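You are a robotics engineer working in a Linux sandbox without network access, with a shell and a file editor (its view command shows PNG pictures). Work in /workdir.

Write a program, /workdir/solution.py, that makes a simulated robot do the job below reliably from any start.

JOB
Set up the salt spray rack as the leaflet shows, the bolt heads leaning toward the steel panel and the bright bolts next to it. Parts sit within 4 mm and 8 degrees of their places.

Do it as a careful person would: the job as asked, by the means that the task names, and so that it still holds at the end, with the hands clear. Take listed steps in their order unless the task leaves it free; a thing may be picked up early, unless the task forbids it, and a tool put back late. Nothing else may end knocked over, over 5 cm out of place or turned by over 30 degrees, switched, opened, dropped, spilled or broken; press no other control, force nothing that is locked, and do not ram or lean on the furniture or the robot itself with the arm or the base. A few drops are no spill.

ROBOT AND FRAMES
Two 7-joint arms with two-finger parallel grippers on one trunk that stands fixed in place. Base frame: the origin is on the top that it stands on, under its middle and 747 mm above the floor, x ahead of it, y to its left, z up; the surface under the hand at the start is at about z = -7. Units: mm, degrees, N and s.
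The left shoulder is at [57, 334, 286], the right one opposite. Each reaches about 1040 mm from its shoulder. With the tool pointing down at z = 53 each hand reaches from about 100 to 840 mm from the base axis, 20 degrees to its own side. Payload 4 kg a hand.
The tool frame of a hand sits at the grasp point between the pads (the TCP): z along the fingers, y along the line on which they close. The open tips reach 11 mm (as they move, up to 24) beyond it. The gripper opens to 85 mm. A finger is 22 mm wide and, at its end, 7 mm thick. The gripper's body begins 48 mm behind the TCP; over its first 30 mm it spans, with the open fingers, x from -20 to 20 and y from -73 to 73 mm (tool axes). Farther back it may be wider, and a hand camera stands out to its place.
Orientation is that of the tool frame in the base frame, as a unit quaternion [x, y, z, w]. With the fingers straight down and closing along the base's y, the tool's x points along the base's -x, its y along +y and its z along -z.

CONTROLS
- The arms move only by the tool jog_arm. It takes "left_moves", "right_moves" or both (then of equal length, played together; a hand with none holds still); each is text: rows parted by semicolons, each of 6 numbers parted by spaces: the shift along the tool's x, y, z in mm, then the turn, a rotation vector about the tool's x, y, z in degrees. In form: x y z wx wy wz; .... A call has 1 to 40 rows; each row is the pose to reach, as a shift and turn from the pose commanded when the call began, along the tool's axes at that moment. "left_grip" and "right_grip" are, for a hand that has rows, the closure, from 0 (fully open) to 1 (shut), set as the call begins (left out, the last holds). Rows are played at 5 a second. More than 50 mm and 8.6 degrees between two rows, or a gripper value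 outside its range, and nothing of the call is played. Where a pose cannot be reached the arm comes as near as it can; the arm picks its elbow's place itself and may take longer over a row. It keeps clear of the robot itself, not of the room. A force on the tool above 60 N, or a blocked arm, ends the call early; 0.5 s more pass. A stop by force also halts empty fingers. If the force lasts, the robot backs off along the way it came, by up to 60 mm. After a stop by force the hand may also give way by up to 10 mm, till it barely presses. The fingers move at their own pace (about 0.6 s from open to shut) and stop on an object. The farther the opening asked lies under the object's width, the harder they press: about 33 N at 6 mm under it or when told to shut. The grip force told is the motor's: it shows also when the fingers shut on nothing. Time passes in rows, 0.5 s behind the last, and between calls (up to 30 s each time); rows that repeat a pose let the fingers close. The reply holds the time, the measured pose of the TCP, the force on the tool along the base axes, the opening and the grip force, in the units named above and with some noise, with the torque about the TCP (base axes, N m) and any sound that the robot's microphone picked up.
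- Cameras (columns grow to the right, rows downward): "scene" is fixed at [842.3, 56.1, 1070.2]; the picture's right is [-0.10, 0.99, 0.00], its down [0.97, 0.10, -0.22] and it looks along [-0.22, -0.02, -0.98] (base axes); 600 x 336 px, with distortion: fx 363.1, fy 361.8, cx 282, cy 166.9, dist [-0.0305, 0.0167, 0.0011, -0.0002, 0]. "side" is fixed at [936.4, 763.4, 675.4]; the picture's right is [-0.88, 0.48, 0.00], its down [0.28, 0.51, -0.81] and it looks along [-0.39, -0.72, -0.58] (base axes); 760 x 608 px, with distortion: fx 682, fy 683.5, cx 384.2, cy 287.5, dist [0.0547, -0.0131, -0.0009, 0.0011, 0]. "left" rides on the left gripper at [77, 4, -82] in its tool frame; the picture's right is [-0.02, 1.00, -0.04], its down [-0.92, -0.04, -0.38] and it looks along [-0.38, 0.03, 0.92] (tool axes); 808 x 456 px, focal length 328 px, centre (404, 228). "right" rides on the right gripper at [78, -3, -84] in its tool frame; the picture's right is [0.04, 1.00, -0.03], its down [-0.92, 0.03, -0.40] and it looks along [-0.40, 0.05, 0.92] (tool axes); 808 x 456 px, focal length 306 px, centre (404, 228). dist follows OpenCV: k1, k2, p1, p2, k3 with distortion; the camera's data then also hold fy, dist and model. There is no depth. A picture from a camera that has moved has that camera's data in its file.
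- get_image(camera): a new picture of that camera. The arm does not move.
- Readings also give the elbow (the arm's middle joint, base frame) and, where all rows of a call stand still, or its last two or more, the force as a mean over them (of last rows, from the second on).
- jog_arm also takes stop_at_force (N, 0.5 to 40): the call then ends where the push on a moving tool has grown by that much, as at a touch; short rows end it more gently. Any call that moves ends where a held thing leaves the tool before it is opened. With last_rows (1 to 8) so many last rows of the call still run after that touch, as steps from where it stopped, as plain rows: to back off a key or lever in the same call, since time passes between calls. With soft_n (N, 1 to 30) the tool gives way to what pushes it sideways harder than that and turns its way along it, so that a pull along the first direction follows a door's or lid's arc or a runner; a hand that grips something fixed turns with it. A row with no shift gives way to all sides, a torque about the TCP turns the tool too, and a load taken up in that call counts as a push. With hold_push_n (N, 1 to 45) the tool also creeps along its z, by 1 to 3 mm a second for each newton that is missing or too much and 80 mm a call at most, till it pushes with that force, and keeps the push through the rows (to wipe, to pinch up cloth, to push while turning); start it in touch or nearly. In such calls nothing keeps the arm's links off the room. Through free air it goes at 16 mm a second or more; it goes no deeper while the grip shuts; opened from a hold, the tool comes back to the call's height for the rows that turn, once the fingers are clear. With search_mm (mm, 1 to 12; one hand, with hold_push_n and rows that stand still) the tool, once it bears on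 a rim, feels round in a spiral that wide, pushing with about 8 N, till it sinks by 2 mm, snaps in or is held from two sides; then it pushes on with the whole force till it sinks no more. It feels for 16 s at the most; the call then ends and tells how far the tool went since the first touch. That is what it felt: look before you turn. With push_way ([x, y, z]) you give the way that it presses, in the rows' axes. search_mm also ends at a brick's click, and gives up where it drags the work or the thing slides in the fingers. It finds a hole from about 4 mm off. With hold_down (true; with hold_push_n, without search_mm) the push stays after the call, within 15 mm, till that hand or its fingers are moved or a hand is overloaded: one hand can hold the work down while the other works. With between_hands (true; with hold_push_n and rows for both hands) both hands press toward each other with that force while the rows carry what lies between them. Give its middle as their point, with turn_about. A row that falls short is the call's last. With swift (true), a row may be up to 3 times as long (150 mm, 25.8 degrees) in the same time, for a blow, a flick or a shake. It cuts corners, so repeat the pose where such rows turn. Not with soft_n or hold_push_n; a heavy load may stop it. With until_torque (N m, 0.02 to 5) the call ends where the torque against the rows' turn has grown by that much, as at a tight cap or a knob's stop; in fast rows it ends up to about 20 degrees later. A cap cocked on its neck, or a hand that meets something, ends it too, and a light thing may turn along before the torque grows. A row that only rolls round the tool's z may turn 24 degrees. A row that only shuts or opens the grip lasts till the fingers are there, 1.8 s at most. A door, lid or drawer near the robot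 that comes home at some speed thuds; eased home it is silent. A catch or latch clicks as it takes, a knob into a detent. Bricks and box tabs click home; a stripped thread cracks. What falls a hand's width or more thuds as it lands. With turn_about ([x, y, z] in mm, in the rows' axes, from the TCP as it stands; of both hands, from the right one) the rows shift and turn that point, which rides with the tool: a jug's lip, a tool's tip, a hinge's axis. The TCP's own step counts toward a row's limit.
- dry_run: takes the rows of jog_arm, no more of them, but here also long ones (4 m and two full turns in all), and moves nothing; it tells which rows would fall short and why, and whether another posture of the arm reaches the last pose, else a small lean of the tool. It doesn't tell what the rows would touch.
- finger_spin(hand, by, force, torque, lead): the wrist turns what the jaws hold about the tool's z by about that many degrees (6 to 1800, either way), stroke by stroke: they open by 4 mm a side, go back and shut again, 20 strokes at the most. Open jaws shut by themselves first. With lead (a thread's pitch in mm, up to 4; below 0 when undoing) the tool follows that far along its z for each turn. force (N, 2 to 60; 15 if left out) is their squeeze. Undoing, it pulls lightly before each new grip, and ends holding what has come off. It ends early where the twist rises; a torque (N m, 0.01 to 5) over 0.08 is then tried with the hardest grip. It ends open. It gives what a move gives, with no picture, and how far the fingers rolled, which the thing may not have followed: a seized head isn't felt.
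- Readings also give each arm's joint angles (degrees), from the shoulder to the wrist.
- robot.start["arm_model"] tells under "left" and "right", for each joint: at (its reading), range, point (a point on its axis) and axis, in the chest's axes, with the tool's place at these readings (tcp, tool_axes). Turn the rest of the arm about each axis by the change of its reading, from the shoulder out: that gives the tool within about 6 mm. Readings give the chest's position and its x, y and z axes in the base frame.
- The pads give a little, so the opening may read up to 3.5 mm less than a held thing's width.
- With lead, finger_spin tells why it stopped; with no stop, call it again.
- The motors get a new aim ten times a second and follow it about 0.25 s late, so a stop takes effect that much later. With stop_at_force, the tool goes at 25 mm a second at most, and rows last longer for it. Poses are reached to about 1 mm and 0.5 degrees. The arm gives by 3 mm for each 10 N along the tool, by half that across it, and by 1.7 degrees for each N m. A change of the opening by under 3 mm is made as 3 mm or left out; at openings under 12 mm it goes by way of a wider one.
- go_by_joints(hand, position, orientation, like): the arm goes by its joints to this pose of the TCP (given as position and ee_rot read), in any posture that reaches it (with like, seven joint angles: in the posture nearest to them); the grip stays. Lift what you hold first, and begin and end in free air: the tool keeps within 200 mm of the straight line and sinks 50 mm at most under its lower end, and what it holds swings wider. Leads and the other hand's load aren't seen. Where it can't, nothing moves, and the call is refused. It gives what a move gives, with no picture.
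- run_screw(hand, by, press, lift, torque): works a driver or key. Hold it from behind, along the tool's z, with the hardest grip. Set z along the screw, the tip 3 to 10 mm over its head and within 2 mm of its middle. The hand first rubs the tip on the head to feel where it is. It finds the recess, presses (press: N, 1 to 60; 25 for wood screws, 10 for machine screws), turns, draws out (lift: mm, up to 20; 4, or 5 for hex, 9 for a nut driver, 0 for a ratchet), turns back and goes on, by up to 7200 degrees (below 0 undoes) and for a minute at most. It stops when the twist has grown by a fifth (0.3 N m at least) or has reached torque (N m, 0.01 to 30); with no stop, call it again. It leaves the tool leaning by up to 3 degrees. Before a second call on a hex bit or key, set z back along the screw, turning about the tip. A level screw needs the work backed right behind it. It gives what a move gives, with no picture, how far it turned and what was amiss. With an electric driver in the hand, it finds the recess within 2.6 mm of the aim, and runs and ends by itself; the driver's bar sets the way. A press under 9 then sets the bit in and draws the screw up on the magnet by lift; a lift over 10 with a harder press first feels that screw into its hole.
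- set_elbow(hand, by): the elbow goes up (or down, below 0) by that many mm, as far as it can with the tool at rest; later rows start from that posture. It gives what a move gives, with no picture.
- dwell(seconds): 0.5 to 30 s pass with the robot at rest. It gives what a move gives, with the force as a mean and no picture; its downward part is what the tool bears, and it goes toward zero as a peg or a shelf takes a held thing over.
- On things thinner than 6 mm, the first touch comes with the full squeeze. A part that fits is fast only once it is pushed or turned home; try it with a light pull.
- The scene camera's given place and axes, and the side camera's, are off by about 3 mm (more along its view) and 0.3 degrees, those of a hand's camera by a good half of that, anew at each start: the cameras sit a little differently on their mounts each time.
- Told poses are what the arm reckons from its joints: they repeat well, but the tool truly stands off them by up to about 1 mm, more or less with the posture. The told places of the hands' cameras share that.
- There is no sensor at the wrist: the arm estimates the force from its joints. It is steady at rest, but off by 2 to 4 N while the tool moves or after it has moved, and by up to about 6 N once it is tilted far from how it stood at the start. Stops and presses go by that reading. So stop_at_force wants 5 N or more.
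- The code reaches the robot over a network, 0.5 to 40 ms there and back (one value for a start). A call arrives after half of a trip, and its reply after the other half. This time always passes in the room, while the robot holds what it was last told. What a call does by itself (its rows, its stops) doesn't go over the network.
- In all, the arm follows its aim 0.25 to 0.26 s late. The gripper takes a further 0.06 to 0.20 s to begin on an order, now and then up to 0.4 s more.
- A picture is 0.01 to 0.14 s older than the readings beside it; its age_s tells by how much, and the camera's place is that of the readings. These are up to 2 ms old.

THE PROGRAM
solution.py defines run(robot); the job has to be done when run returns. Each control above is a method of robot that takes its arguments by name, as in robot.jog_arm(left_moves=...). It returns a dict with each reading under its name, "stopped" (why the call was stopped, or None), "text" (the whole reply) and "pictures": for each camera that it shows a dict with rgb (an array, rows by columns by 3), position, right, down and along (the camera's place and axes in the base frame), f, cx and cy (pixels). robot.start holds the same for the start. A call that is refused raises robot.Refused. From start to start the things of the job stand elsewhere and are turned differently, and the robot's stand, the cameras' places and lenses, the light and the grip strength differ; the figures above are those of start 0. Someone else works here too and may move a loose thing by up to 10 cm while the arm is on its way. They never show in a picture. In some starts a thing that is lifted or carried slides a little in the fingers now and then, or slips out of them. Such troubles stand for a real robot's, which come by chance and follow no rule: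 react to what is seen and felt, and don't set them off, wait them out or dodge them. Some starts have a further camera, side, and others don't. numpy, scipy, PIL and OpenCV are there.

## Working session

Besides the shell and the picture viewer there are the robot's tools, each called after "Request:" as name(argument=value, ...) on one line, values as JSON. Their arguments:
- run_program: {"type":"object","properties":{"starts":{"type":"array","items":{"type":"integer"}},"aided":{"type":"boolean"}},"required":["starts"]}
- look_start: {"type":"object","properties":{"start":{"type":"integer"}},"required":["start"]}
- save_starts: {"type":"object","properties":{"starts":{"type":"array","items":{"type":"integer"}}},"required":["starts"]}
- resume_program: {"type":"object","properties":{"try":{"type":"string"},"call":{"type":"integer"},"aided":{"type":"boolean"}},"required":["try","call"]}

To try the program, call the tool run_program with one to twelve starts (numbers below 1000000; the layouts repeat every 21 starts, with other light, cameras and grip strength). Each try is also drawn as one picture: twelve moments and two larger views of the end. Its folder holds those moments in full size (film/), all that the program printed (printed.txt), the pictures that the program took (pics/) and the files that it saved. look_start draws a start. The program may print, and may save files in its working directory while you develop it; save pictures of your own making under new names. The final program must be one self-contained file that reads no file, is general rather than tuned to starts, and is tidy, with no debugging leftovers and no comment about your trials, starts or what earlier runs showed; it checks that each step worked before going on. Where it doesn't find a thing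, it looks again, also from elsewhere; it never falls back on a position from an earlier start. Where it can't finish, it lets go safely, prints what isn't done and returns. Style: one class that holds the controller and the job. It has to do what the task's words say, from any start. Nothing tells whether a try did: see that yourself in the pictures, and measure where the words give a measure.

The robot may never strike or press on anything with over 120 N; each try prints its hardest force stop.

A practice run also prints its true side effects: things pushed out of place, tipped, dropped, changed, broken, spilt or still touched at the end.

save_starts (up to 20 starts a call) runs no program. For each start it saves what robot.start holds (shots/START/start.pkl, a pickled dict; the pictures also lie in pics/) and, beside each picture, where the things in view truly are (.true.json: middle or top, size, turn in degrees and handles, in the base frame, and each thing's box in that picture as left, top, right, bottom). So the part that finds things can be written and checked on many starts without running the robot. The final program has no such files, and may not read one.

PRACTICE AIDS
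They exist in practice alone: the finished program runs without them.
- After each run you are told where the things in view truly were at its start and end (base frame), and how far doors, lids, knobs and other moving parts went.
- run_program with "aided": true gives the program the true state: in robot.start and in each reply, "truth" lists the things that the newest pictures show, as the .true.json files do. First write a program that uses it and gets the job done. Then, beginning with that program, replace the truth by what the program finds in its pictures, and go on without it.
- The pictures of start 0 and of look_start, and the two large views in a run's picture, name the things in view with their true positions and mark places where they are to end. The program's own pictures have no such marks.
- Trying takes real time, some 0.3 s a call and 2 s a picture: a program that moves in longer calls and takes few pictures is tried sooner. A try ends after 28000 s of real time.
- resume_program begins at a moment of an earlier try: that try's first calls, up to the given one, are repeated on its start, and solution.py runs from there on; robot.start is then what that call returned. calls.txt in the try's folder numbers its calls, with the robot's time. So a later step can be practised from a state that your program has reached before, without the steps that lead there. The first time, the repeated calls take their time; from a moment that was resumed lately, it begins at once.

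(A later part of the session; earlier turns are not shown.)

View /workdir/v/a.png

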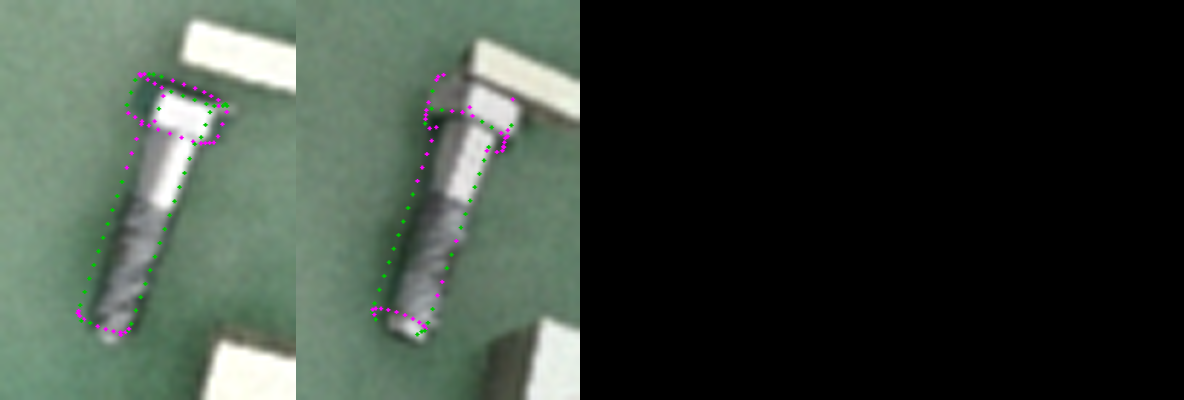

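```bash
cd /workdir && wc -l src/*.py && cat src/a_geo.py src/b_shapes.py src/c_parts.py
```

```text
   85 src/a_geo.py
  152 src/b_shapes.py
  156 src/c_parts.py
  196 src/d_vision.py
  105 src/e_kinds.py
  158 src/f_detect.py
  106 src/g_arm.py
  421 src/h_control.py
  363 src/i_handle.py
   45 src/z_dev.py
 1787 total
"""Builds the salt spray rack with two arms, guided by the hand cameras and by touch."""
from functools import lru_cache
from itertools import product
from types import SimpleNamespace as Record

import cv2
import numpy as np
from scipy.spatial import ConvexHull
from scipy.spatial.transform import Rotation

HANDS = ("left", "right")
SIDE = {"left": 1.0, "right": -1.0}
OTHER = {"left": "right", "right": "left"}
X, Y, Z = np.eye(3)


# ---------------------------------------------------------------- poses (4 x 4, mm, degrees)

def shift(x=0.0, y=0.0, z=0.0):
    pose = np.eye(4)
    pose[:3, 3] = x, y, z
    return pose


def turn(x=0.0, y=0.0, z=0.0):
    """Pose that turns by a rotation vector."""
    pose = np.eye(4)
    pose[:3, :3] = cv2.Rodrigues(np.radians(np.array([x, y, z], float)))[0]
    return pose


def inverse(pose):
    back = np.eye(4)
    back[:3, :3] = pose[:3, :3].T
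    back[:3, 3] = -pose[:3, 3] @ pose[:3, :3]
    return back


def to_pose(step):
    return shift(*step[:3]) @ turn(*step[3:])


def to_step(pose):
    return np.r_[pose[:3, 3], Rotation.from_matrix(pose[:3, :3]).as_rotvec(degrees=True)]


def apply(pose, points):
    return np.asarray(points, float) @ pose[:3, :3].T + pose[:3, 3]


def length(vectors):
    return np.linalg.norm(vectors, axis=-1)


def unit(vectors):
    return vectors / np.maximum(length(vectors), 1e-9)[..., None]


def angle(a, b):
    return np.degrees(np.arccos(np.clip(np.sum(unit(a) * unit(b), axis=-1), -1, 1)))


def swing(a, b):
    """Shortest turn, as a rotation vector, that takes direction a to direction b."""
    return unit(np.cross(a, b)) * angle(a, b)


def placed(pose, position):
    moved = pose.copy()
    moved[:3, 3] = position
    return moved


FINGERS_DOWN = turn(y=180)


def lean_and_yaw(tool):
    lean = swing(-Z, tool[:3, 2])
    upright = turn(*-lean) @ tool
    return lean, np.degrees(np.arctan2(-upright[0, 1], upright[1, 1]))


def tool_pose(position, lean, yaw):
    return placed(turn(*lean) @ turn(z=yaw) @ FINGERS_DOWN, position)


# ---------------------------------------------------------------- shapes
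# A shape has convex solids (corner points), edges (point, direction) and rounds (point on the
# axis, axis, radius, slope), whose outline depends on where they are seen from.

def piece(solids=(), edges=(), rounds=()):
    return Record(solids=list(solids), edges=np.reshape(edges, (-1, 6)), rounds=np.reshape(rounds, (-1, 8)))


def union(*pieces):
    return piece([solid for p in pieces for solid in p.solids],
                 np.vstack([p.edges for p in pieces]), np.vstack([p.rounds for p in pieces]))


def moved(shape, pose, scale=1.0):
    def carry(rows):
        rows = rows.copy()
        rows[:, :3] = apply(pose, rows[:, :3] * scale)
        rows[:, 3:6] = rows[:, 3:6] @ pose[:3, :3].T
        rows[:, 6:7] *= scale
        return rows
    return piece([apply(pose, solid * scale) for solid in shape.solids], carry(shape.edges), carry(shape.rounds))


def spread(size, pitch):
    """Fractions that divide a stretch evenly."""
    count = int(size / pitch + 0.37)
    return (np.arange(count) + 0.5) / max(count, 1)


def lines(starts, ends, pitch):
    return piece(edges=[np.r_[a + t * (b - a), unit(b - a)]
                        for a, b in zip(starts, ends) for t in spread(length(b - a), pitch)])


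def level(outline, z):
    return np.array([(x, y, z) for x, y in outline], float)


def loop(outline, z, pitch=3.0):
    return lines(level(outline, z), np.roll(level(outline, z), 1, axis=0), pitch)


def rectangle(x0, x1, y0, y1):
    return [(x0, y0), (x1, y0), (x1, y1), (x0, y1)]


def polygon(radius, corners):
    angles = np.arange(corners) * 2 * np.pi / corners
    return np.c_[np.cos(angles), np.sin(angles)] * radius


def block(outline, z0, z1):
    return piece([np.vstack([level(outline, z0), level(outline, z1)])])


def frame(outline, z0, z1, pitch=3.0):
    return union(loop(outline, z0, pitch), loop(outline, z1, pitch),
                 lines(level(outline, z0), level(outline, z1), pitch))


def prism(outline, z0, z1, pitch=3.0):
    return union(block(outline, z0, z1), frame(outline, z0, z1, pitch))


def circle(radius, z, x=0.0, y=0.0):
    ring = level(polygon(1.0, int(12.37 + 1.5 * radius)), 0)
    return piece(edges=np.c_[ring * radius + (x, y, z), np.cross(Z, ring)])


def cone(r0, z0, r1, z1):
    corners = 12 if max(r0, r1) < 25 else 20
    solid = np.vstack([level(polygon(r0, corners), z0), level(polygon(r1, corners), z1)])
    return piece([solid], rounds=[(0, 0, z0 + t * (z1 - z0), 0, 0, 1, r0 + t * (r1 - r0), (r1 - r0) / (z1 - z0))
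                                  for t in spread(z1 - z0, 3.0)])


def skin(corners, pitch):
    """Points all over the surface of a convex solid."""
    points = [corners]
    for a, b, c in corners[ConvexHull(corners).simplices]:
        n = int(2 * max(length(b - a), length(c - a)) / pitch) + 1
        i, j = np.triu_indices(n + 1)
        points.append(a + np.outer(i / n, b - a) + np.outer((j - i) / n, c - a))
    points = np.vstack(points)
    keep = np.unique(np.round(points / pitch), axis=0, return_index=True)[1]
    return points[np.union1d(keep, np.arange(len(corners)))]


def finish(shape, scale=1.0, pitch=None):
    """Scales a shape and adds what sight lines and clearances are computed from."""
    shape = moved(shape, np.eye(4), scale)
    shape.planes = [np.unique(ConvexHull(solid).equations.round(5), axis=0) for solid in shape.solids]
    shape.low = np.array([solid.min(axis=0) for solid in shape.solids])
    shape.high = np.array([solid.max(axis=0) for solid in shape.solids])
    shape.corners = np.vstack(shape.solids)
    if pitch:
        shape.skin = np.vstack([skin(solid, pitch) for solid in shape.solids])
    return shape


def contour(shape, eye):
    """Edge points and their directions for an eye given in the shape's frame."""
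    centre, axis, radius, slope = np.split(shape.rounds, [3, 6, 7], axis=1)
    height = np.sum((eye - centre) * axis, axis=1, keepdims=True)
    toward = eye - centre - height * axis
    cos = (radius + slope * height) / np.maximum(length(toward)[:, None], 1e-6)
    seen = np.abs(cos[:, 0]) < 0.97
    rows = [shape.edges]
    for side in (1, -1):
        out = cos * unit(toward) + side * np.sqrt(np.maximum(1 - cos ** 2, 0)) * np.cross(axis, unit(toward))
        rows.append(np.c_[centre + radius * out, unit(axis + slope * out)][seen])
    rows = np.vstack(rows)
    return rows[:, :3], rows[:, 3:]


def hidden(points, eye, bodies, margin=-0.15):
    """Which points have a body (shape, pose), grown by the margin, between them and the eye."""
    covered = np.zeros(len(points), bool)
    for shape, pose in bodies:
        start, end = apply(inverse(pose), points), apply(inverse(pose), eye)
        rays = unit(start - end)
        middles = (shape.low + shape.high) / 2 - end
        radii = length(shape.high - shape.low) / 2 + abs(margin)
        near = length(middles) ** 2 - (rays @ middles.T) ** 2 < radii ** 2
        for k in np.flatnonzero(near.any(axis=0)):
            index = np.flatnonzero(near[:, k] & ~covered)
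            normals, offsets = shape.planes[k][:, :3], shape.planes[k][:, 3] - margin
            outside = start[index] @ normals.T + offsets
            rate = end @ normals.T + offsets - outside
            at = -outside / np.where(np.abs(rate) < 1e-9, 1e-9, rate)
            enter = np.where(rate <= -1e-9, at, 0).max(axis=1, initial=0)
            leave = np.where(rate > -1e-9, at, 1).min(axis=1, initial=1)
            covered[index] = enter < leave
    return covered


def distances(points, bodies, limit):
    """About how far each point is from the nearest body, up to a limit; negative inside."""
    nearest = np.full(len(points), float(limit))
    for shape, pose in bodies:
        local = apply(inverse(pose), points)
        close = np.all((shape.low - limit < local.max(axis=0)) & (shape.high + limit > local.min(axis=0)), axis=1)
        for k in np.flatnonzero(close):
            index = np.arange(len(local))
            for axis in (2, 1, 0):
                along = local[index, axis]
                index = index[(along > shape.low[k, axis] - limit) & (along < shape.high[k, axis] + limit)]
            outside = (local[index] @ shape.planes[k][:, :3].T + shape.planes[k][:, 3]).max(axis=1)
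            nearest[index] = np.minimum(nearest[index], outside)
    return nearest



# ---------------------------------------------------------------- the kit, at its nominal size
# Kit frame: origin on the mat between the slots, x toward the panel's holder, y along the bars.

USUAL_SCALE = 0.96
SLOPE = 20.0
MAT = rectangle(-79.3, 219.3, -419.7, 419.7)
BASE = rectangle(-70, 108, -150, 150)
TABLE_LEVEL, BASE_LEVEL = -8.0, 17.8
PANEL_CLIP = shift(94.9, 0, BASE_LEVEL) @ turn(y=-SLOPE)
PANEL_STAND = shift(112.1, 205, 1.5) @ turn(y=-SLOPE)


def panel_holder(height):
    mouth = lines(level([(-3, -28), (3, -28)], height), level([(-3, 28), (3, 28)], height), 4)
    return union(prism(rectangle(-8, 8, -30, 30), -4, height, 4), mouth)


def ring(outer, inner, height):
    return union(cone(outer, 0, outer, height), circle(outer, 0), circle(outer, height), circle(inner, height))


def base_shape():
    slots = [moved(loop(rectangle(-55.35, 55.35, -6.3, 6.3), BASE_LEVEL), shift(y=y)) for y in (85, -85)]
    sockets = [circle(15.55, BASE_LEVEL - 0.5, 0, y) for y in (127, -127)]
    return union(prism(BASE, 0, BASE_LEVEL, 6), *slots, *sockets)


def holders_shape():
    label = block(rectangle(193, 215.5, -408.5, -308), -1, 0.1)
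    pieces = [label, moved(panel_holder(22), PANEL_CLIP), moved(panel_holder(20), PANEL_STAND)]
    for side in (1, -1):
        holes = [circle(6.4, 23.7, 0, y) for y in (-42.3, 0, 42.3)]
        pieces += [moved(prism(rectangle(-63, 63, -14, 14), 0, 13.6, 6), shift(-5, 215 * side)),
                   moved(union(prism(rectangle(-14.1, 14.1, -62, 62), 0, 23.7, 6), *holes), shift(145.1, 320 * side)),
                   moved(ring(21, 15.5, 11.6), shift(75, 275 * side)),
                   moved(ring(20, 13.15, 19.6), shift(0, 350 * side))]
        pieces += [moved(prism(rectangle(-15, 15, -4, 4), 0, 9.7, 5), shift(165.1, y * side)) for y in (26, 204)]
    return union(*pieces)


def ground_shape():
    table = block(rectangle(-900, 900, -900, 900), -60, TABLE_LEVEL)
    return union(block(MAT, TABLE_LEVEL, 0), loop(MAT, 0, 12), table)


def floor_level(x, y):
    """The height of whatever a loose part would lie on: table, mat or base."""
    z = np.full(np.shape(x), TABLE_LEVEL)
    for ((x0, y0), _, (x1, y1), _), height in ((MAT, 0), (BASE, BASE_LEVEL)):
        z = np.where((x0 < x) & (x < x1) & (y0 < y) & (y < y1), height, z)
    return z


def plate_shape():
    teeth = [[(a, 71.8), (a, 86.5), (a + 1.5, 88), (b - 1.5, 88), (b, 86.5), (b, 71.8)]
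             for a, b in ((-55, -37.5), (-22.5, 22.5), (37.5, 55))]
    outline = [(-55, 0)] + sum(teeth, [])[1:-1] + [(55, 0)]
    solids = [block(face, -6, 6) for face in teeth + [rectangle(-55, 55, 0, 71.8), rectangle(-22.5, 22.5, 0, 80)]]
    return moved(union(frame(outline, -6, 6), *solids), turn(x=90))


def bar_shape():
    holes = [circle(6.5, z, 0, y) for y in (-48, 0, 48) for z in (-6.65, 6.65)]
    body = union(prism(rectangle(-16.1, 16.1, -78, 78), -6.65, 6.65, 4), *holes)
    tenons = [prism(rectangle(-6.85, 6.85, 78 * side, 99.8 * side), -6.85, 6.85) for side in (1, -1)]
    return union(moved(body, turn(y=SLOPE)), *tenons)


def bolt_shape():
    head = moved(prism(polygon(9.85, 6), 45, 52.6, 2.5), turn(z=30))
    return union(cone(5.75, 2.6, 5.75, 45), circle(5.75, 2.6), cone(3.5, 0, 5.65, 2.6), head)


def tube_shape():
    return union(cone(15, 0, 15, 99.6), circle(15, 0), circle(15, 99.6), circle(13.6, 99.6))


def funnel_shape():
    profile = [(11.8, 0), (12.65, 1.5), (12.65, 15), (16.8, 15), (16.8, 27.8), (5.2, 27.8), (50.2, 100), (50.2, 105.8)]
    walls = [cone(*a, *b) for a, b in zip(profile, profile[1:]) if a[1] < b[1]]
    return union(*walls, *[circle(*corner) for corner in profile[:1] + profile[3:]])


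def hollow_funnel_shape():
    """The funnel with an open bowl, so that its throat can be seen."""
    solid = funnel_shape()
    section = np.array([(3.8, 0, 27.8), (5.2, 0, 27.8), (50.2, 0, 100), (48.8, 0, 100)])
    stave = piece([np.vstack([section, apply(turn(z=18), section)])])
    return union(piece(solid.solids[:3], solid.edges, solid.rounds), circle(4.45, 29.5), circle(48.4, 105.5),
                 *[moved(stave, turn(z=yaw)) for yaw in range(0, 360, 18)])


def panel_shape():
    sheet = rectangle(-25.2, 25.2, 0, 80)
    return moved(union(block(sheet, -0.2, 0.2), loop(sheet, 0)), turn(z=90) @ turn(x=90))


def leaflet_shape():
    return moved(prism([(96.5, 0), (-55, 262), (-96.5, 0)], -210, 210, 12), turn(x=90))


def leaflet_space():
    """Where the leaflet may stand behind the kit."""
    return moved(block([(-115, -8), (-310, 262), (-380, 262), (-380, -8)], -330, 330), turn(x=90))


def blanket(height):
    """A body over the whole table that stands for things whose places aren't known."""
    return finish(block(rectangle(-900, 1200, -1200, 1200), 0, height)), np.eye(4)


def robot_posts():
    """The trunk and the two columns that carry the arms, in the base frame."""
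    column = union(cone(62, 0, 62, 360), block(rectangle(-65, 65, -65, 65), -10, 15))
    trunk = union(cone(55, -10, 55, 80), cone(35, 80, 35, 400))
    return finish(union(trunk, *[moved(column, shift(60, y)) for y in (330, -330)]))


# ---------------------------------------------------------------- the gripper, in the tool frame

FULL_WIDTH = 85.0
GAZE = unit(np.array([-0.2, 0.0, 0.98]))


def fingertip(width):
    """How far the tips reach beyond the TCP at an opening."""
    return np.sqrt(55 ** 2 - (width / 2 - 6.5) ** 2) - 30.5


@lru_cache(maxsize=None)
def gripper(width):
    half, tip = width / 2, fingertip(width)
    back = [(half + out, tip - up) for out, up in ((2, 5), (8, 5), (14, 15), (14, 46), (2, 46))]
    link = [(half + out, tip - up) for out, up in ((2, 38), (16, 38), (33, 46), (33, 58))] + [(66, -95), (10, -95)]
    upright = turn(z=90) @ turn(x=90)
    finger = union(block(rectangle(-11, 11, half, half + 7.5), tip - 37.5, tip),
                   moved(block(back, -8, 8), upright), moved(block(link, -20, 20), upright))
    fingers = finish(union(finger, moved(finger, turn(z=180))), pitch=6)
    body = finish(union(block(rectangle(-32, 32, -44, 44), -142, -68), cone(47, -360, 47, -135),
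                        block(rectangle(40, 95, -25, 25), -115, -70), block(rectangle(40, 95, -48, 48), -175, -140),
                        block(rectangle(-70, -30, -25, 25), -140, -95)), pitch=16)
    whole = finish(union(fingers, body))
    whole.skin, whole.fingers = np.vstack([fingers.skin, body.skin]), fingers
    whole.margin = np.clip(0.12 * (tip - 15 - whole.skin[:, 2]), 0, 20)
    return whole


def pad_marks(width):
    """Edges of the open pads that the hand's own camera sees sharply."""
    starts = [(11, 1.59, -25), (11, 6.81, -25), (11, 2, 8.49), (11, 2, -25.73), (-6, 0, 11.36), (-10.57, 0, -15)]
    ends = [(11, 1.59, 4), (11, 6.81, -10), (11, 6, 8.49), (11, 6, -25.73), (6, 0, 11.36), (-10.57, 0, 4)]
    marks = [lines((starts + Y * width / 2) * (1, side, 1), (ends + Y * width / 2) * (1, side, 1), 1.5)
             for side in (1, -1)]
    return finish(union(*marks, block(rectangle(-32, 32, -44, 44), -142, -68)))
```

```bash
cd /workdir && cat src/d_vision.py src/e_kinds.py
```

```text
# ---------------------------------------------------------------- fitting shapes to pictures

def make_view(picture):
    """A picture as a pinhole camera with its colour gradients."""
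    rgb = np.ascontiguousarray(picture["rgb"], dtype=np.uint8)
    focal, centre = picture["f"], np.array([picture["cx"], picture["cy"]]) - 0.5
    if "dist" in picture:
        lens = np.array([[focal, 0, centre[0]], [0, picture.get("fy", focal), centre[1]], [0, 0, 1]])
        ideal = lens.copy()
        ideal[1, 1] = focal
        rgb = cv2.undistort(rgb, lens, np.asarray(picture["dist"], float), None, ideal)
    pose = shift(*picture["position"])
    pose[:3, :3] = Rotation.from_matrix(np.c_[picture["right"], picture["down"], picture["along"]]).as_matrix()
    smooth = cv2.GaussianBlur(rgb.astype(np.float32), (0, 0), 0.8)
    slopes = [cv2.Sobel(smooth, -1, dx, 1 - dx, scale=0.125) for dx in (1, 0)]
    noise = float(np.median(length(slopes[0][::3, ::3])))
    clear = np.zeros(rgb.shape[:2], np.uint8)
    clear[4:-4, 4:-4] = 1
    return Record(rgb=smooth, slopes=slopes, faint=max(2.0, 2.0 * noise), pose=pose, focal=focal, centre=centre,
                  clear=clear)


def project(view, points):
    local = apply(inverse(view.pose), points)
    return local[..., :2] / np.maximum(local[..., 2:], 1.0) * view.focal + view.centre


def sample(image, pixels):
    """Values of an image at any array of pixel places; zero outside it."""
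    flat = np.reshape(pixels, (-1, 2)).astype(np.float32)
    padded = np.vstack([flat, np.zeros((1024 - len(flat) % 1024, 2), np.float32)]).reshape(-1, 1024, 2)
    values = cv2.remap(image, np.clip(padded, -9, 9999), None, cv2.INTER_LINEAR)
    return values.reshape(-1, *image.shape[2:])[:len(flat)].reshape(*pixels.shape[:-1], *image.shape[2:])


def silhouette(view, bodies, grow=0):
    """Mask of the pixels that bodies cover."""
    mask = np.zeros(view.clear.shape, np.uint8)
    for shape, pose in bodies:
        for solid in shape.solids:
            local = apply(inverse(view.pose) @ pose, solid)
            ahead, behind = local[local[:, 2] > 5], local[local[:, 2] <= 5]
            if len(ahead):
                spans = behind[:, None] - ahead
                cut = np.vstack([ahead, (ahead + spans * (5 - ahead[:, 2:]) / spans[..., 2:]).reshape(-1, 3)])
                pixels = (cut[:, :2] / cut[:, 2:] * view.focal + view.centre).clip(-3e4, 3e4)
                cv2.fillConvexPoly(mask, cv2.convexHull(np.round(pixels).astype(np.int32)), 1)
    return cv2.dilate(mask, np.ones((2 * grow + 1,) * 2, np.uint8)) > 0


def visible_edges(view, bodies, others=()):
    """Edge points of bodies, and their directions, that nothing hides in a view."""
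    eye, rows = view.pose[:3, 3], []
    for shape, pose in bodies:
        points, directions = contour(shape, apply(inverse(pose), eye))
        rows.append(np.c_[apply(pose, points), directions @ pose[:3, :3].T])
    points, directions = np.split(np.vstack(rows), 2, axis=1)
    keep = sample(view.clear, project(view, points)) > 0
    keep &= np.abs(np.sum(unit(points - eye) * directions, axis=1)) < 0.985
    for group in (bodies, others):
        if keep.any():
            keep[keep] = ~hidden(points[keep], eye, group)
    return points[keep], directions[keep]


def edge_offsets(view, points, directions, reach):
    """For each model edge point: its normal in the picture and how far along it the picture's edge lies."""
    pixels = project(view, points)
    along = unit(project(view, points + 0.1 * directions) - pixels)
    normal = np.c_[-along[:, 1], along[:, 0]]
    steps = np.arange(-np.ceil(reach) - 1, np.ceil(reach) + 1.5)
    places = pixels[:, None] + steps[:, None] * normal[:, None]
    places = places + np.reshape([-1.0, 1.0], (2, 1, 1, 1)) * along[:, None]
    gx, gy = (sample(slope, places).mean(axis=0) for slope in view.slopes)
    across = length(gx * normal[:, None, :1] + gy * normal[:, None, 1:])
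    lengthwise = length(gx * along[:, None, :1] + gy * along[:, None, 1:])
    before, here, after = across[:, :-2], across[:, 1:-1], across[:, 2:]
    peak = (here >= before) & (here > after) & (here > view.faint) & (lengthwise[:, 1:-1] < 0.5 * here)
    offsets = steps[1:-1] + np.clip(0.5 * (before - after) / np.minimum(before + after - 2 * here, -1e-6), -0.5, 0.5)
    merit = peak * np.sqrt(np.minimum(here, 40)) * np.exp(-(offsets / reach) ** 2)
    best = np.arange(len(points)), merit.argmax(axis=1)
    return normal, offsets[best], np.where(peak[best], here[best], 0)


def edge_pulls(view, points, directions, reach):
    """For each edge point: pixels that it moves for each mm, pixels that it is off, and its weight."""
    normal, offsets, strength = edge_offsets(view, points, directions, reach)
    local = apply(inverse(view.pose), points)
    rates = np.c_[normal, -np.sum(normal * local[:, :2], axis=1) / local[:, 2]] * view.focal / local[:, 2:]
    return rates @ view.pose[:3, :3].T, offsets, np.minimum(strength / 12, 1)


def levers(points, rates, pivot):
    """Pixels that each edge point moves for a shift along, and a turn about, the axes of a pivot."""
    rates = rates @ pivot[:3, :3]
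    return np.c_[rates, np.radians(np.cross(apply(inverse(pivot), points), rates))]


def robust_step(rows, offsets, weights, slack, gone, softness, locked=0.0):
    """Least squares step that discounts outliers and is drawn back by the way gone so far."""
    stiffness = np.diag(np.asarray(slack, float) ** -2) + np.outer(locked, locked)
    step = np.zeros(len(gone))
    for scale in (2.0, 1.4, 1.0, 1.0):
        trust = weights / (1 + ((offsets - rows @ step) / (scale * softness)) ** 2) ** 2
        information = rows.T @ (rows * trust[:, None]) + stiffness
        step = np.linalg.solve(information, rows.T @ (trust * offsets) - stiffness @ gone)
    return step


def fit(bodies, pivot, slack, views, others=(), reaches=(6, 4, 3, 2, 2), start=(0,) * 6, locked=0.0):
    """The motion that lays the edges of bodies on those in the pictures.

    In the pivot's axes: slack is the doubt, start the first guess and locked a way that they shouldn't go.
    """
    gone = to_pose(start)
    for count, reach in enumerate(reaches):
        here = pivot @ gone
        if count % 2 == 0:
            carried = [(shape, here @ inverse(pivot) @ pose) for shape, pose in bodies]
            edges, back = [visible_edges(view, carried, others) for view in views], inverse(here)
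        parts = []
        for view, (points, directions) in zip(views, edges):
            points = apply(here @ back, points)
            rates, offsets, weights = edge_pulls(view, points, directions @ (here @ back)[:3, :3].T, reach)
            parts.append((levers(points, rates, here), offsets, weights))
        step = robust_step(*map(np.concatenate, zip(*parts)), slack, to_step(gone), reach / 2, locked)
        gone = gone @ to_pose(step)
    hits = np.array([np.sum((w > 0) & (np.abs(o - r @ step) < 1.0)) for r, o, w in parts])
    counts = np.array([len(o) for _, o, _ in parts])
    motion = pivot @ gone @ inverse(pivot)
    return Record(motion=motion, pose=motion @ bodies[0][1], step=to_step(gone), hits=hits, counts=counts,
                  match=hits.sum() / (counts.sum() + 5))


def fit_mount(mount, width, views):
    """Where a camera truly sits on its hand, from the open pads in its pictures."""
    views = [Record(**{**vars(view), "pose": mount, "clear": np.ones_like(view.clear)}) for view in views]
    marks, slack = pad_marks(width), (3, 3, 3, 0.03, 0.03, 0.03)
    tries = [fit([(marks, shift(*offset))], np.eye(4), slack, views, reaches=(5, 3, 2, 2))
             for offset in [(0, 0, 0), *product((-2, 2), repeat=3)]]
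    return inverse(max(tries, key=lambda found: found.match).pose) @ mount


def adjust(kit, scale, mounts, views, reaches):
    """Fits the kit's pose and size, the cameras' mounts and the arms' small errors to all pictures at once."""
    names = sorted({view.camera for view in views})
    slack = [20] * 3 + [0.5, 0.5, 5] + [0.05]
    for name in names:
        slack += [0.2] * 3 + [0.25] * 3 if name in HANDS else [4] * 3 + [0.35] * 3
    first = len(slack)
    slack += ([0.55] * 3 + [0.04] * 3) * len(views)
    gone, model = np.zeros(len(slack)), union(ground_shape(), base_shape(), holders_shape())
    for reach in reaches:
        parts, bodies = [], [(finish(model, scale), kit)]
        for k, view in enumerate(views):
            points, directions = visible_edges(view, bodies)
            rates, offsets, weights = edge_pulls(view, points, directions, reach)
            rows = np.zeros((len(points), len(slack)))
            rows[:, :6] = levers(points, rates, kit)
            rows[:, 6] = np.sum(rates * (points - kit[:3, 3]), axis=1)
            for column in (7 + 6 * names.index(view.camera), first + 6 * k):
                rows[:, column:column + 6] = -levers(points, rates, view.carrier)
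            parts.append((rows, offsets, 0.3 * weights))
        step = robust_step(*map(np.concatenate, zip(*parts)), slack, gone, reach / 2)
        gone[7:] += step[7:]
        kit, scale = kit @ to_pose(step[:6]), scale * (1 + step[6])
        for name, change in zip(names, step[7:first].reshape(-1, 6)):
            mounts[name] = to_pose(change) @ mounts[name]
        for view, change in zip(views, step[first:].reshape(-1, 6)):
            view.carrier = view.carrier @ to_pose(change)
            view.pose = view.carrier @ mounts[view.camera]
    return kit, scale


def find_mat(views):
    """The kit's rough pose, from the green mat around the grey base."""
    pitch, size = 6.0, 181
    floor = np.stack(np.meshgrid(np.arange(-400, 1300, pitch), np.arange(-900, 900, pitch), [0], indexing="ij"), -1)
    floor, votes = floor[:, :, 0], 0
    for view in views:
        red, green, blue = np.moveaxis(np.log(view.rgb + 8), 2, 0)
        is_mat = (green - red > 0.13) & (green - blue > 0)
        votes = votes + sample(((2.0 * is_mat - 1) * view.clear).astype(np.float32), project(view, floor))
    votes, best = np.tanh(votes), (-np.inf, None)
    for yaw in range(0, 360, 2):
        pattern = np.zeros((size, size), np.float32)
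        for outline, value in ((rectangle(-110, 250, -450, 450), -1), (MAT, 1), (BASE, -1)):
            corners = apply(turn(z=yaw), level(outline, 0))[:, 1::-1] * USUAL_SCALE / pitch + size // 2
            cv2.fillConvexPoly(pattern, np.round(corners * 16).astype(np.int32), value, shift=4)
        scores = cv2.matchTemplate(votes, pattern, cv2.TM_CCORR) / np.abs(pattern).sum()
        i, j = np.unravel_index(scores.argmax(), scores.shape)
        if scores[i, j] > best[0]:
            best = scores[i, j], shift(*floor[i + size // 2, j + size // 2]) @ turn(z=yaw)
    return best[1]


# ---------------------------------------------------------------- what each kind of part is like

STEPS = {"plate": (1, -1), "bar": (-1, 1), "black bolt": (1, 0, -1), "bright bolt": (1, 0, -1), "panel": (0,),
         "tube": (1, -1), "funnel": (1, -1)}
UPRIGHT = [np.eye(4)]
ACROSS = turn(z=90) @ FINGERS_DOWN


def spins(step):
    return [turn(z=yaw) for yaw in range(0, 360, step)]


def lying(*tilts, span=360, step=10):
    return [turn(z=yaw) @ tilt for tilt in tilts for yaw in range(0, span, step)]


def probes(colour, starts, ends, pitch):
    return [(colour, point) for point in lines(np.array(starts, float), np.array(ends, float), pitch).edges[:, :3]]


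def resting(kind, rest):
    """A part turned as given, lying on the plane z = 0 with its middle over the origin."""
    return shift(*-apply(rest, kind.middle)[:2], -apply(rest, kind.shape.corners)[:, 2].min()) @ rest


def part_kinds(scale):
    """The kinds of parts at the kit's size.

    probes: points inside the part, with the colour seen there; homes: its holders on the mat;
    rests: the ways that it may be found standing or lying; lays: the ways that it may be set down;
    alike: poses that colours can't tell apart; twins: turns that leave it the same;
    entry: how deep it goes into its seat; drop: how far above its seat it may be let go;
    mirrors: faces whose colour tells nothing;
    wobble: how much it may shift and turn in the fingers, in the tool's axes.
    """
    def at(x=0.0, y=0.0, z=0.0):
        return shift(x * scale, y * scale, z * scale)

    def grasps(spot, width, depths, pitches, cost=0.0, heel=0.0, plays=(12.0, 6.0)):
        """Tool poses with the tips a depth past a spot, pitched either way about the line on which they close."""
        tip = fingertip(width * scale)
        return [Record(tool=spot @ turn(y=pitch) @ shift(heel * np.sign(pitch), 0, depth - tip), width=width * scale,
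                       plays=plays, cost=cost + min(abs(pitch) / 45, 1.3) ** 2 + 0.4 * rank)
                for pitch in sorted({*pitches, *(-pitch for pitch in pitches)}) for rank, depth in enumerate(depths)]

    def kind(name, shape, points, close_up=None, entry=0.0, **traits):
        shape = finish(shape, scale, pitch=8)
        usual = dict(homes=[], lays=[], alike=UPRIGHT, twins=UPRIGHT, grasps=[], mirrors=[],
                     wobble=(4, 0.6, 4, 1.5, 7, 1))
        return Record(name=name, shape=shape, close_up=finish(close_up, scale) if close_up else shape,
                      probes=[(colour, point * scale) for colour, point in points], entry=entry * scale,
                      middle=(shape.low.min(axis=0) + shape.high.max(axis=0)) / 2, top=shape.high[:, 2].max() * Z,
                      **{**usual, **traits})

    slope, slants = turn(y=SLOPE), (0, 15, 30, 45)
    leaflet = kind(
        "leaflet", moved(leaflet_shape(), np.eye(4), 1 / scale),
        probes("white", *[[(x, y, 132 - 1.37 * x) for x in (85, 40, -20)] for y in (-225, 225)], 50),
        rests=[turn(z=yaw) for yaw in range(-16, 17, 2)])
    plate = kind(
        "plate", plate_shape(), probes("white", *[[(x, 0, z) for z in (20, 45, 68)] for x in (-60, 60)], 24),
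        homes=[at(-5, y, 3) for y in (215, -215)], rests=lying(turn(x=90)) + lying(np.eye(4), span=180),
        lays=lying(turn(x=90), step=45), twins=spins(180), entry=14, drop=1,
        grasps=grasps(at(z=78) @ FINGERS_DOWN, 12, [14], slants)
        + grasps(at(z=85) @ ACROSS, 45, [4], (40, 55), 2, -9.5, plays=[5.0])
        + grasps(at(z=85) @ ACROSS, 45, [4], [90], 2, plays=[5.0]))
    bar = kind(
        "bar", bar_shape(), probes("orange", [(0, -105, 0)], [(0, 105, 0)], 15),
        rests=lying(inverse(slope), span=180), lays=lying(inverse(slope), step=45), twins=[np.eye(4), turn(y=180)],
        alike=[turn(y=roll) @ slope @ spin @ inverse(slope) for roll in (0, -25, 25, 90) for spin in spins(180)],
        entry=16, drop=2, wobble=(4, 0.8, 4, 5, 7, 1),
        grasps=[grasp for roll, width in ((0, 32), (10, 34), (20, 35), (-10, 34), (-20, 35), (-30, 35), (-38, 34))
                for spot in [turn(y=SLOPE + roll) @ spin @ ACROSS for spin in spins(180)]
                for grasp in grasps(spot, width, [8, 5, 2], (0, 10, 25), (roll / 25) ** 2)])
    bolts = [kind(
        name, bolt_shape(), probes(colour, [(0, 0, 0), (0, 0, 44)], [(0, 0, 44), (0, 0, 52)], 5),
        homes=[at(145.1, y + hole, 3) for y in (320, -320) for hole in (-42.3, 0, 42.3)],
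        rests=UPRIGHT + lying(turn(y=86)), lays=lying(turn(y=86), step=45), twins=spins(60), entry=45, drop=16,
        alike=[flip @ spin for flip in (np.eye(4), at(z=52.6) @ turn(y=180)) for spin in spins(20)[:3]],
        mirrors=[finish(cone(10.5, 52.6, 10.5, 53.6), scale)],
        grasps=grasps(at(z=48.7) @ ACROSS, 18, [3.5], slants + (60,))
        + grasps(at(z=48.7) @ FINGERS_DOWN, 20.6, [5], (35, 50, 65, 86), 1, -7)
        + [grasp for z, roll in product((30, 12), (ACROSS, FINGERS_DOWN))
           for grasp in grasps(at(z=z) @ roll, 11.5, [4], (61, 86, 111), 2, plays=(12.0, 5.0))])
        for name, colour in (("black bolt", "dark"), ("bright bolt", "shiny"))]
    panel = kind(
        "panel", panel_shape(), probes("white", *[[(0, y, z) for y in (-18, 18)] for z in (0, 80)], 16),
        homes=[at(*apply(PANEL_STAND, 6.4 * Z)) @ inverse(slope)], rests=lying(turn(y=90), span=180), twins=spins(180),
        entry=13.5, drop=1, grasps=grasps(at(z=70) @ ACROSS, 1.5, [12], slants))
    tube = kind(
        "tube", tube_shape(), probes("shiny", level(polygon(9, 3), 0), level(polygon(9, 3), 100), 16),
        homes=[at(75, y) for y in (275, -275)], rests=UPRIGHT + lying(turn(y=90), span=180),
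        lays=UPRIGHT + lying(turn(y=90), step=45), twins=spins(15), entry=14, drop=2,
        grasps=grasps(at(z=84) @ ACROSS, 30, [10, 5], slants + (60, 75))
        + grasps(at(z=50) @ ACROSS, 30, [8, 4], (75, 90, 105, 120), 1))
    funnel = kind(
        "funnel", funnel_shape(), probes("red", [(0, 0, 2)], [(0, 0, 28)], 5)
        + probes("white", level(polygon(6, 6), 45), level(polygon(48, 6), 110), 35), hollow_funnel_shape(),
        homes=[at(0, y, 4.4) for y in (350, -350)], rests=UPRIGHT + lying(turn(y=70), turn(y=35)),
        lays=UPRIGHT + lying(turn(y=70), step=45), twins=spins(15), entry=15, drop=3, wobble=(4, 2, 4, 4, 7, 8),
        grasps=grasps(at(y=46.4, z=101.7) @ turn(x=-30.7) @ FINGERS_DOWN, 8, [17], (0, 20, 35), plays=[14.0])
        + grasps(at(z=20) @ ACROSS, 33.6, [7], (70, 85, 100), 2))
    return {each.name: each for each in (leaflet, plate, panel, funnel, bar, tube, *bolts)}
```

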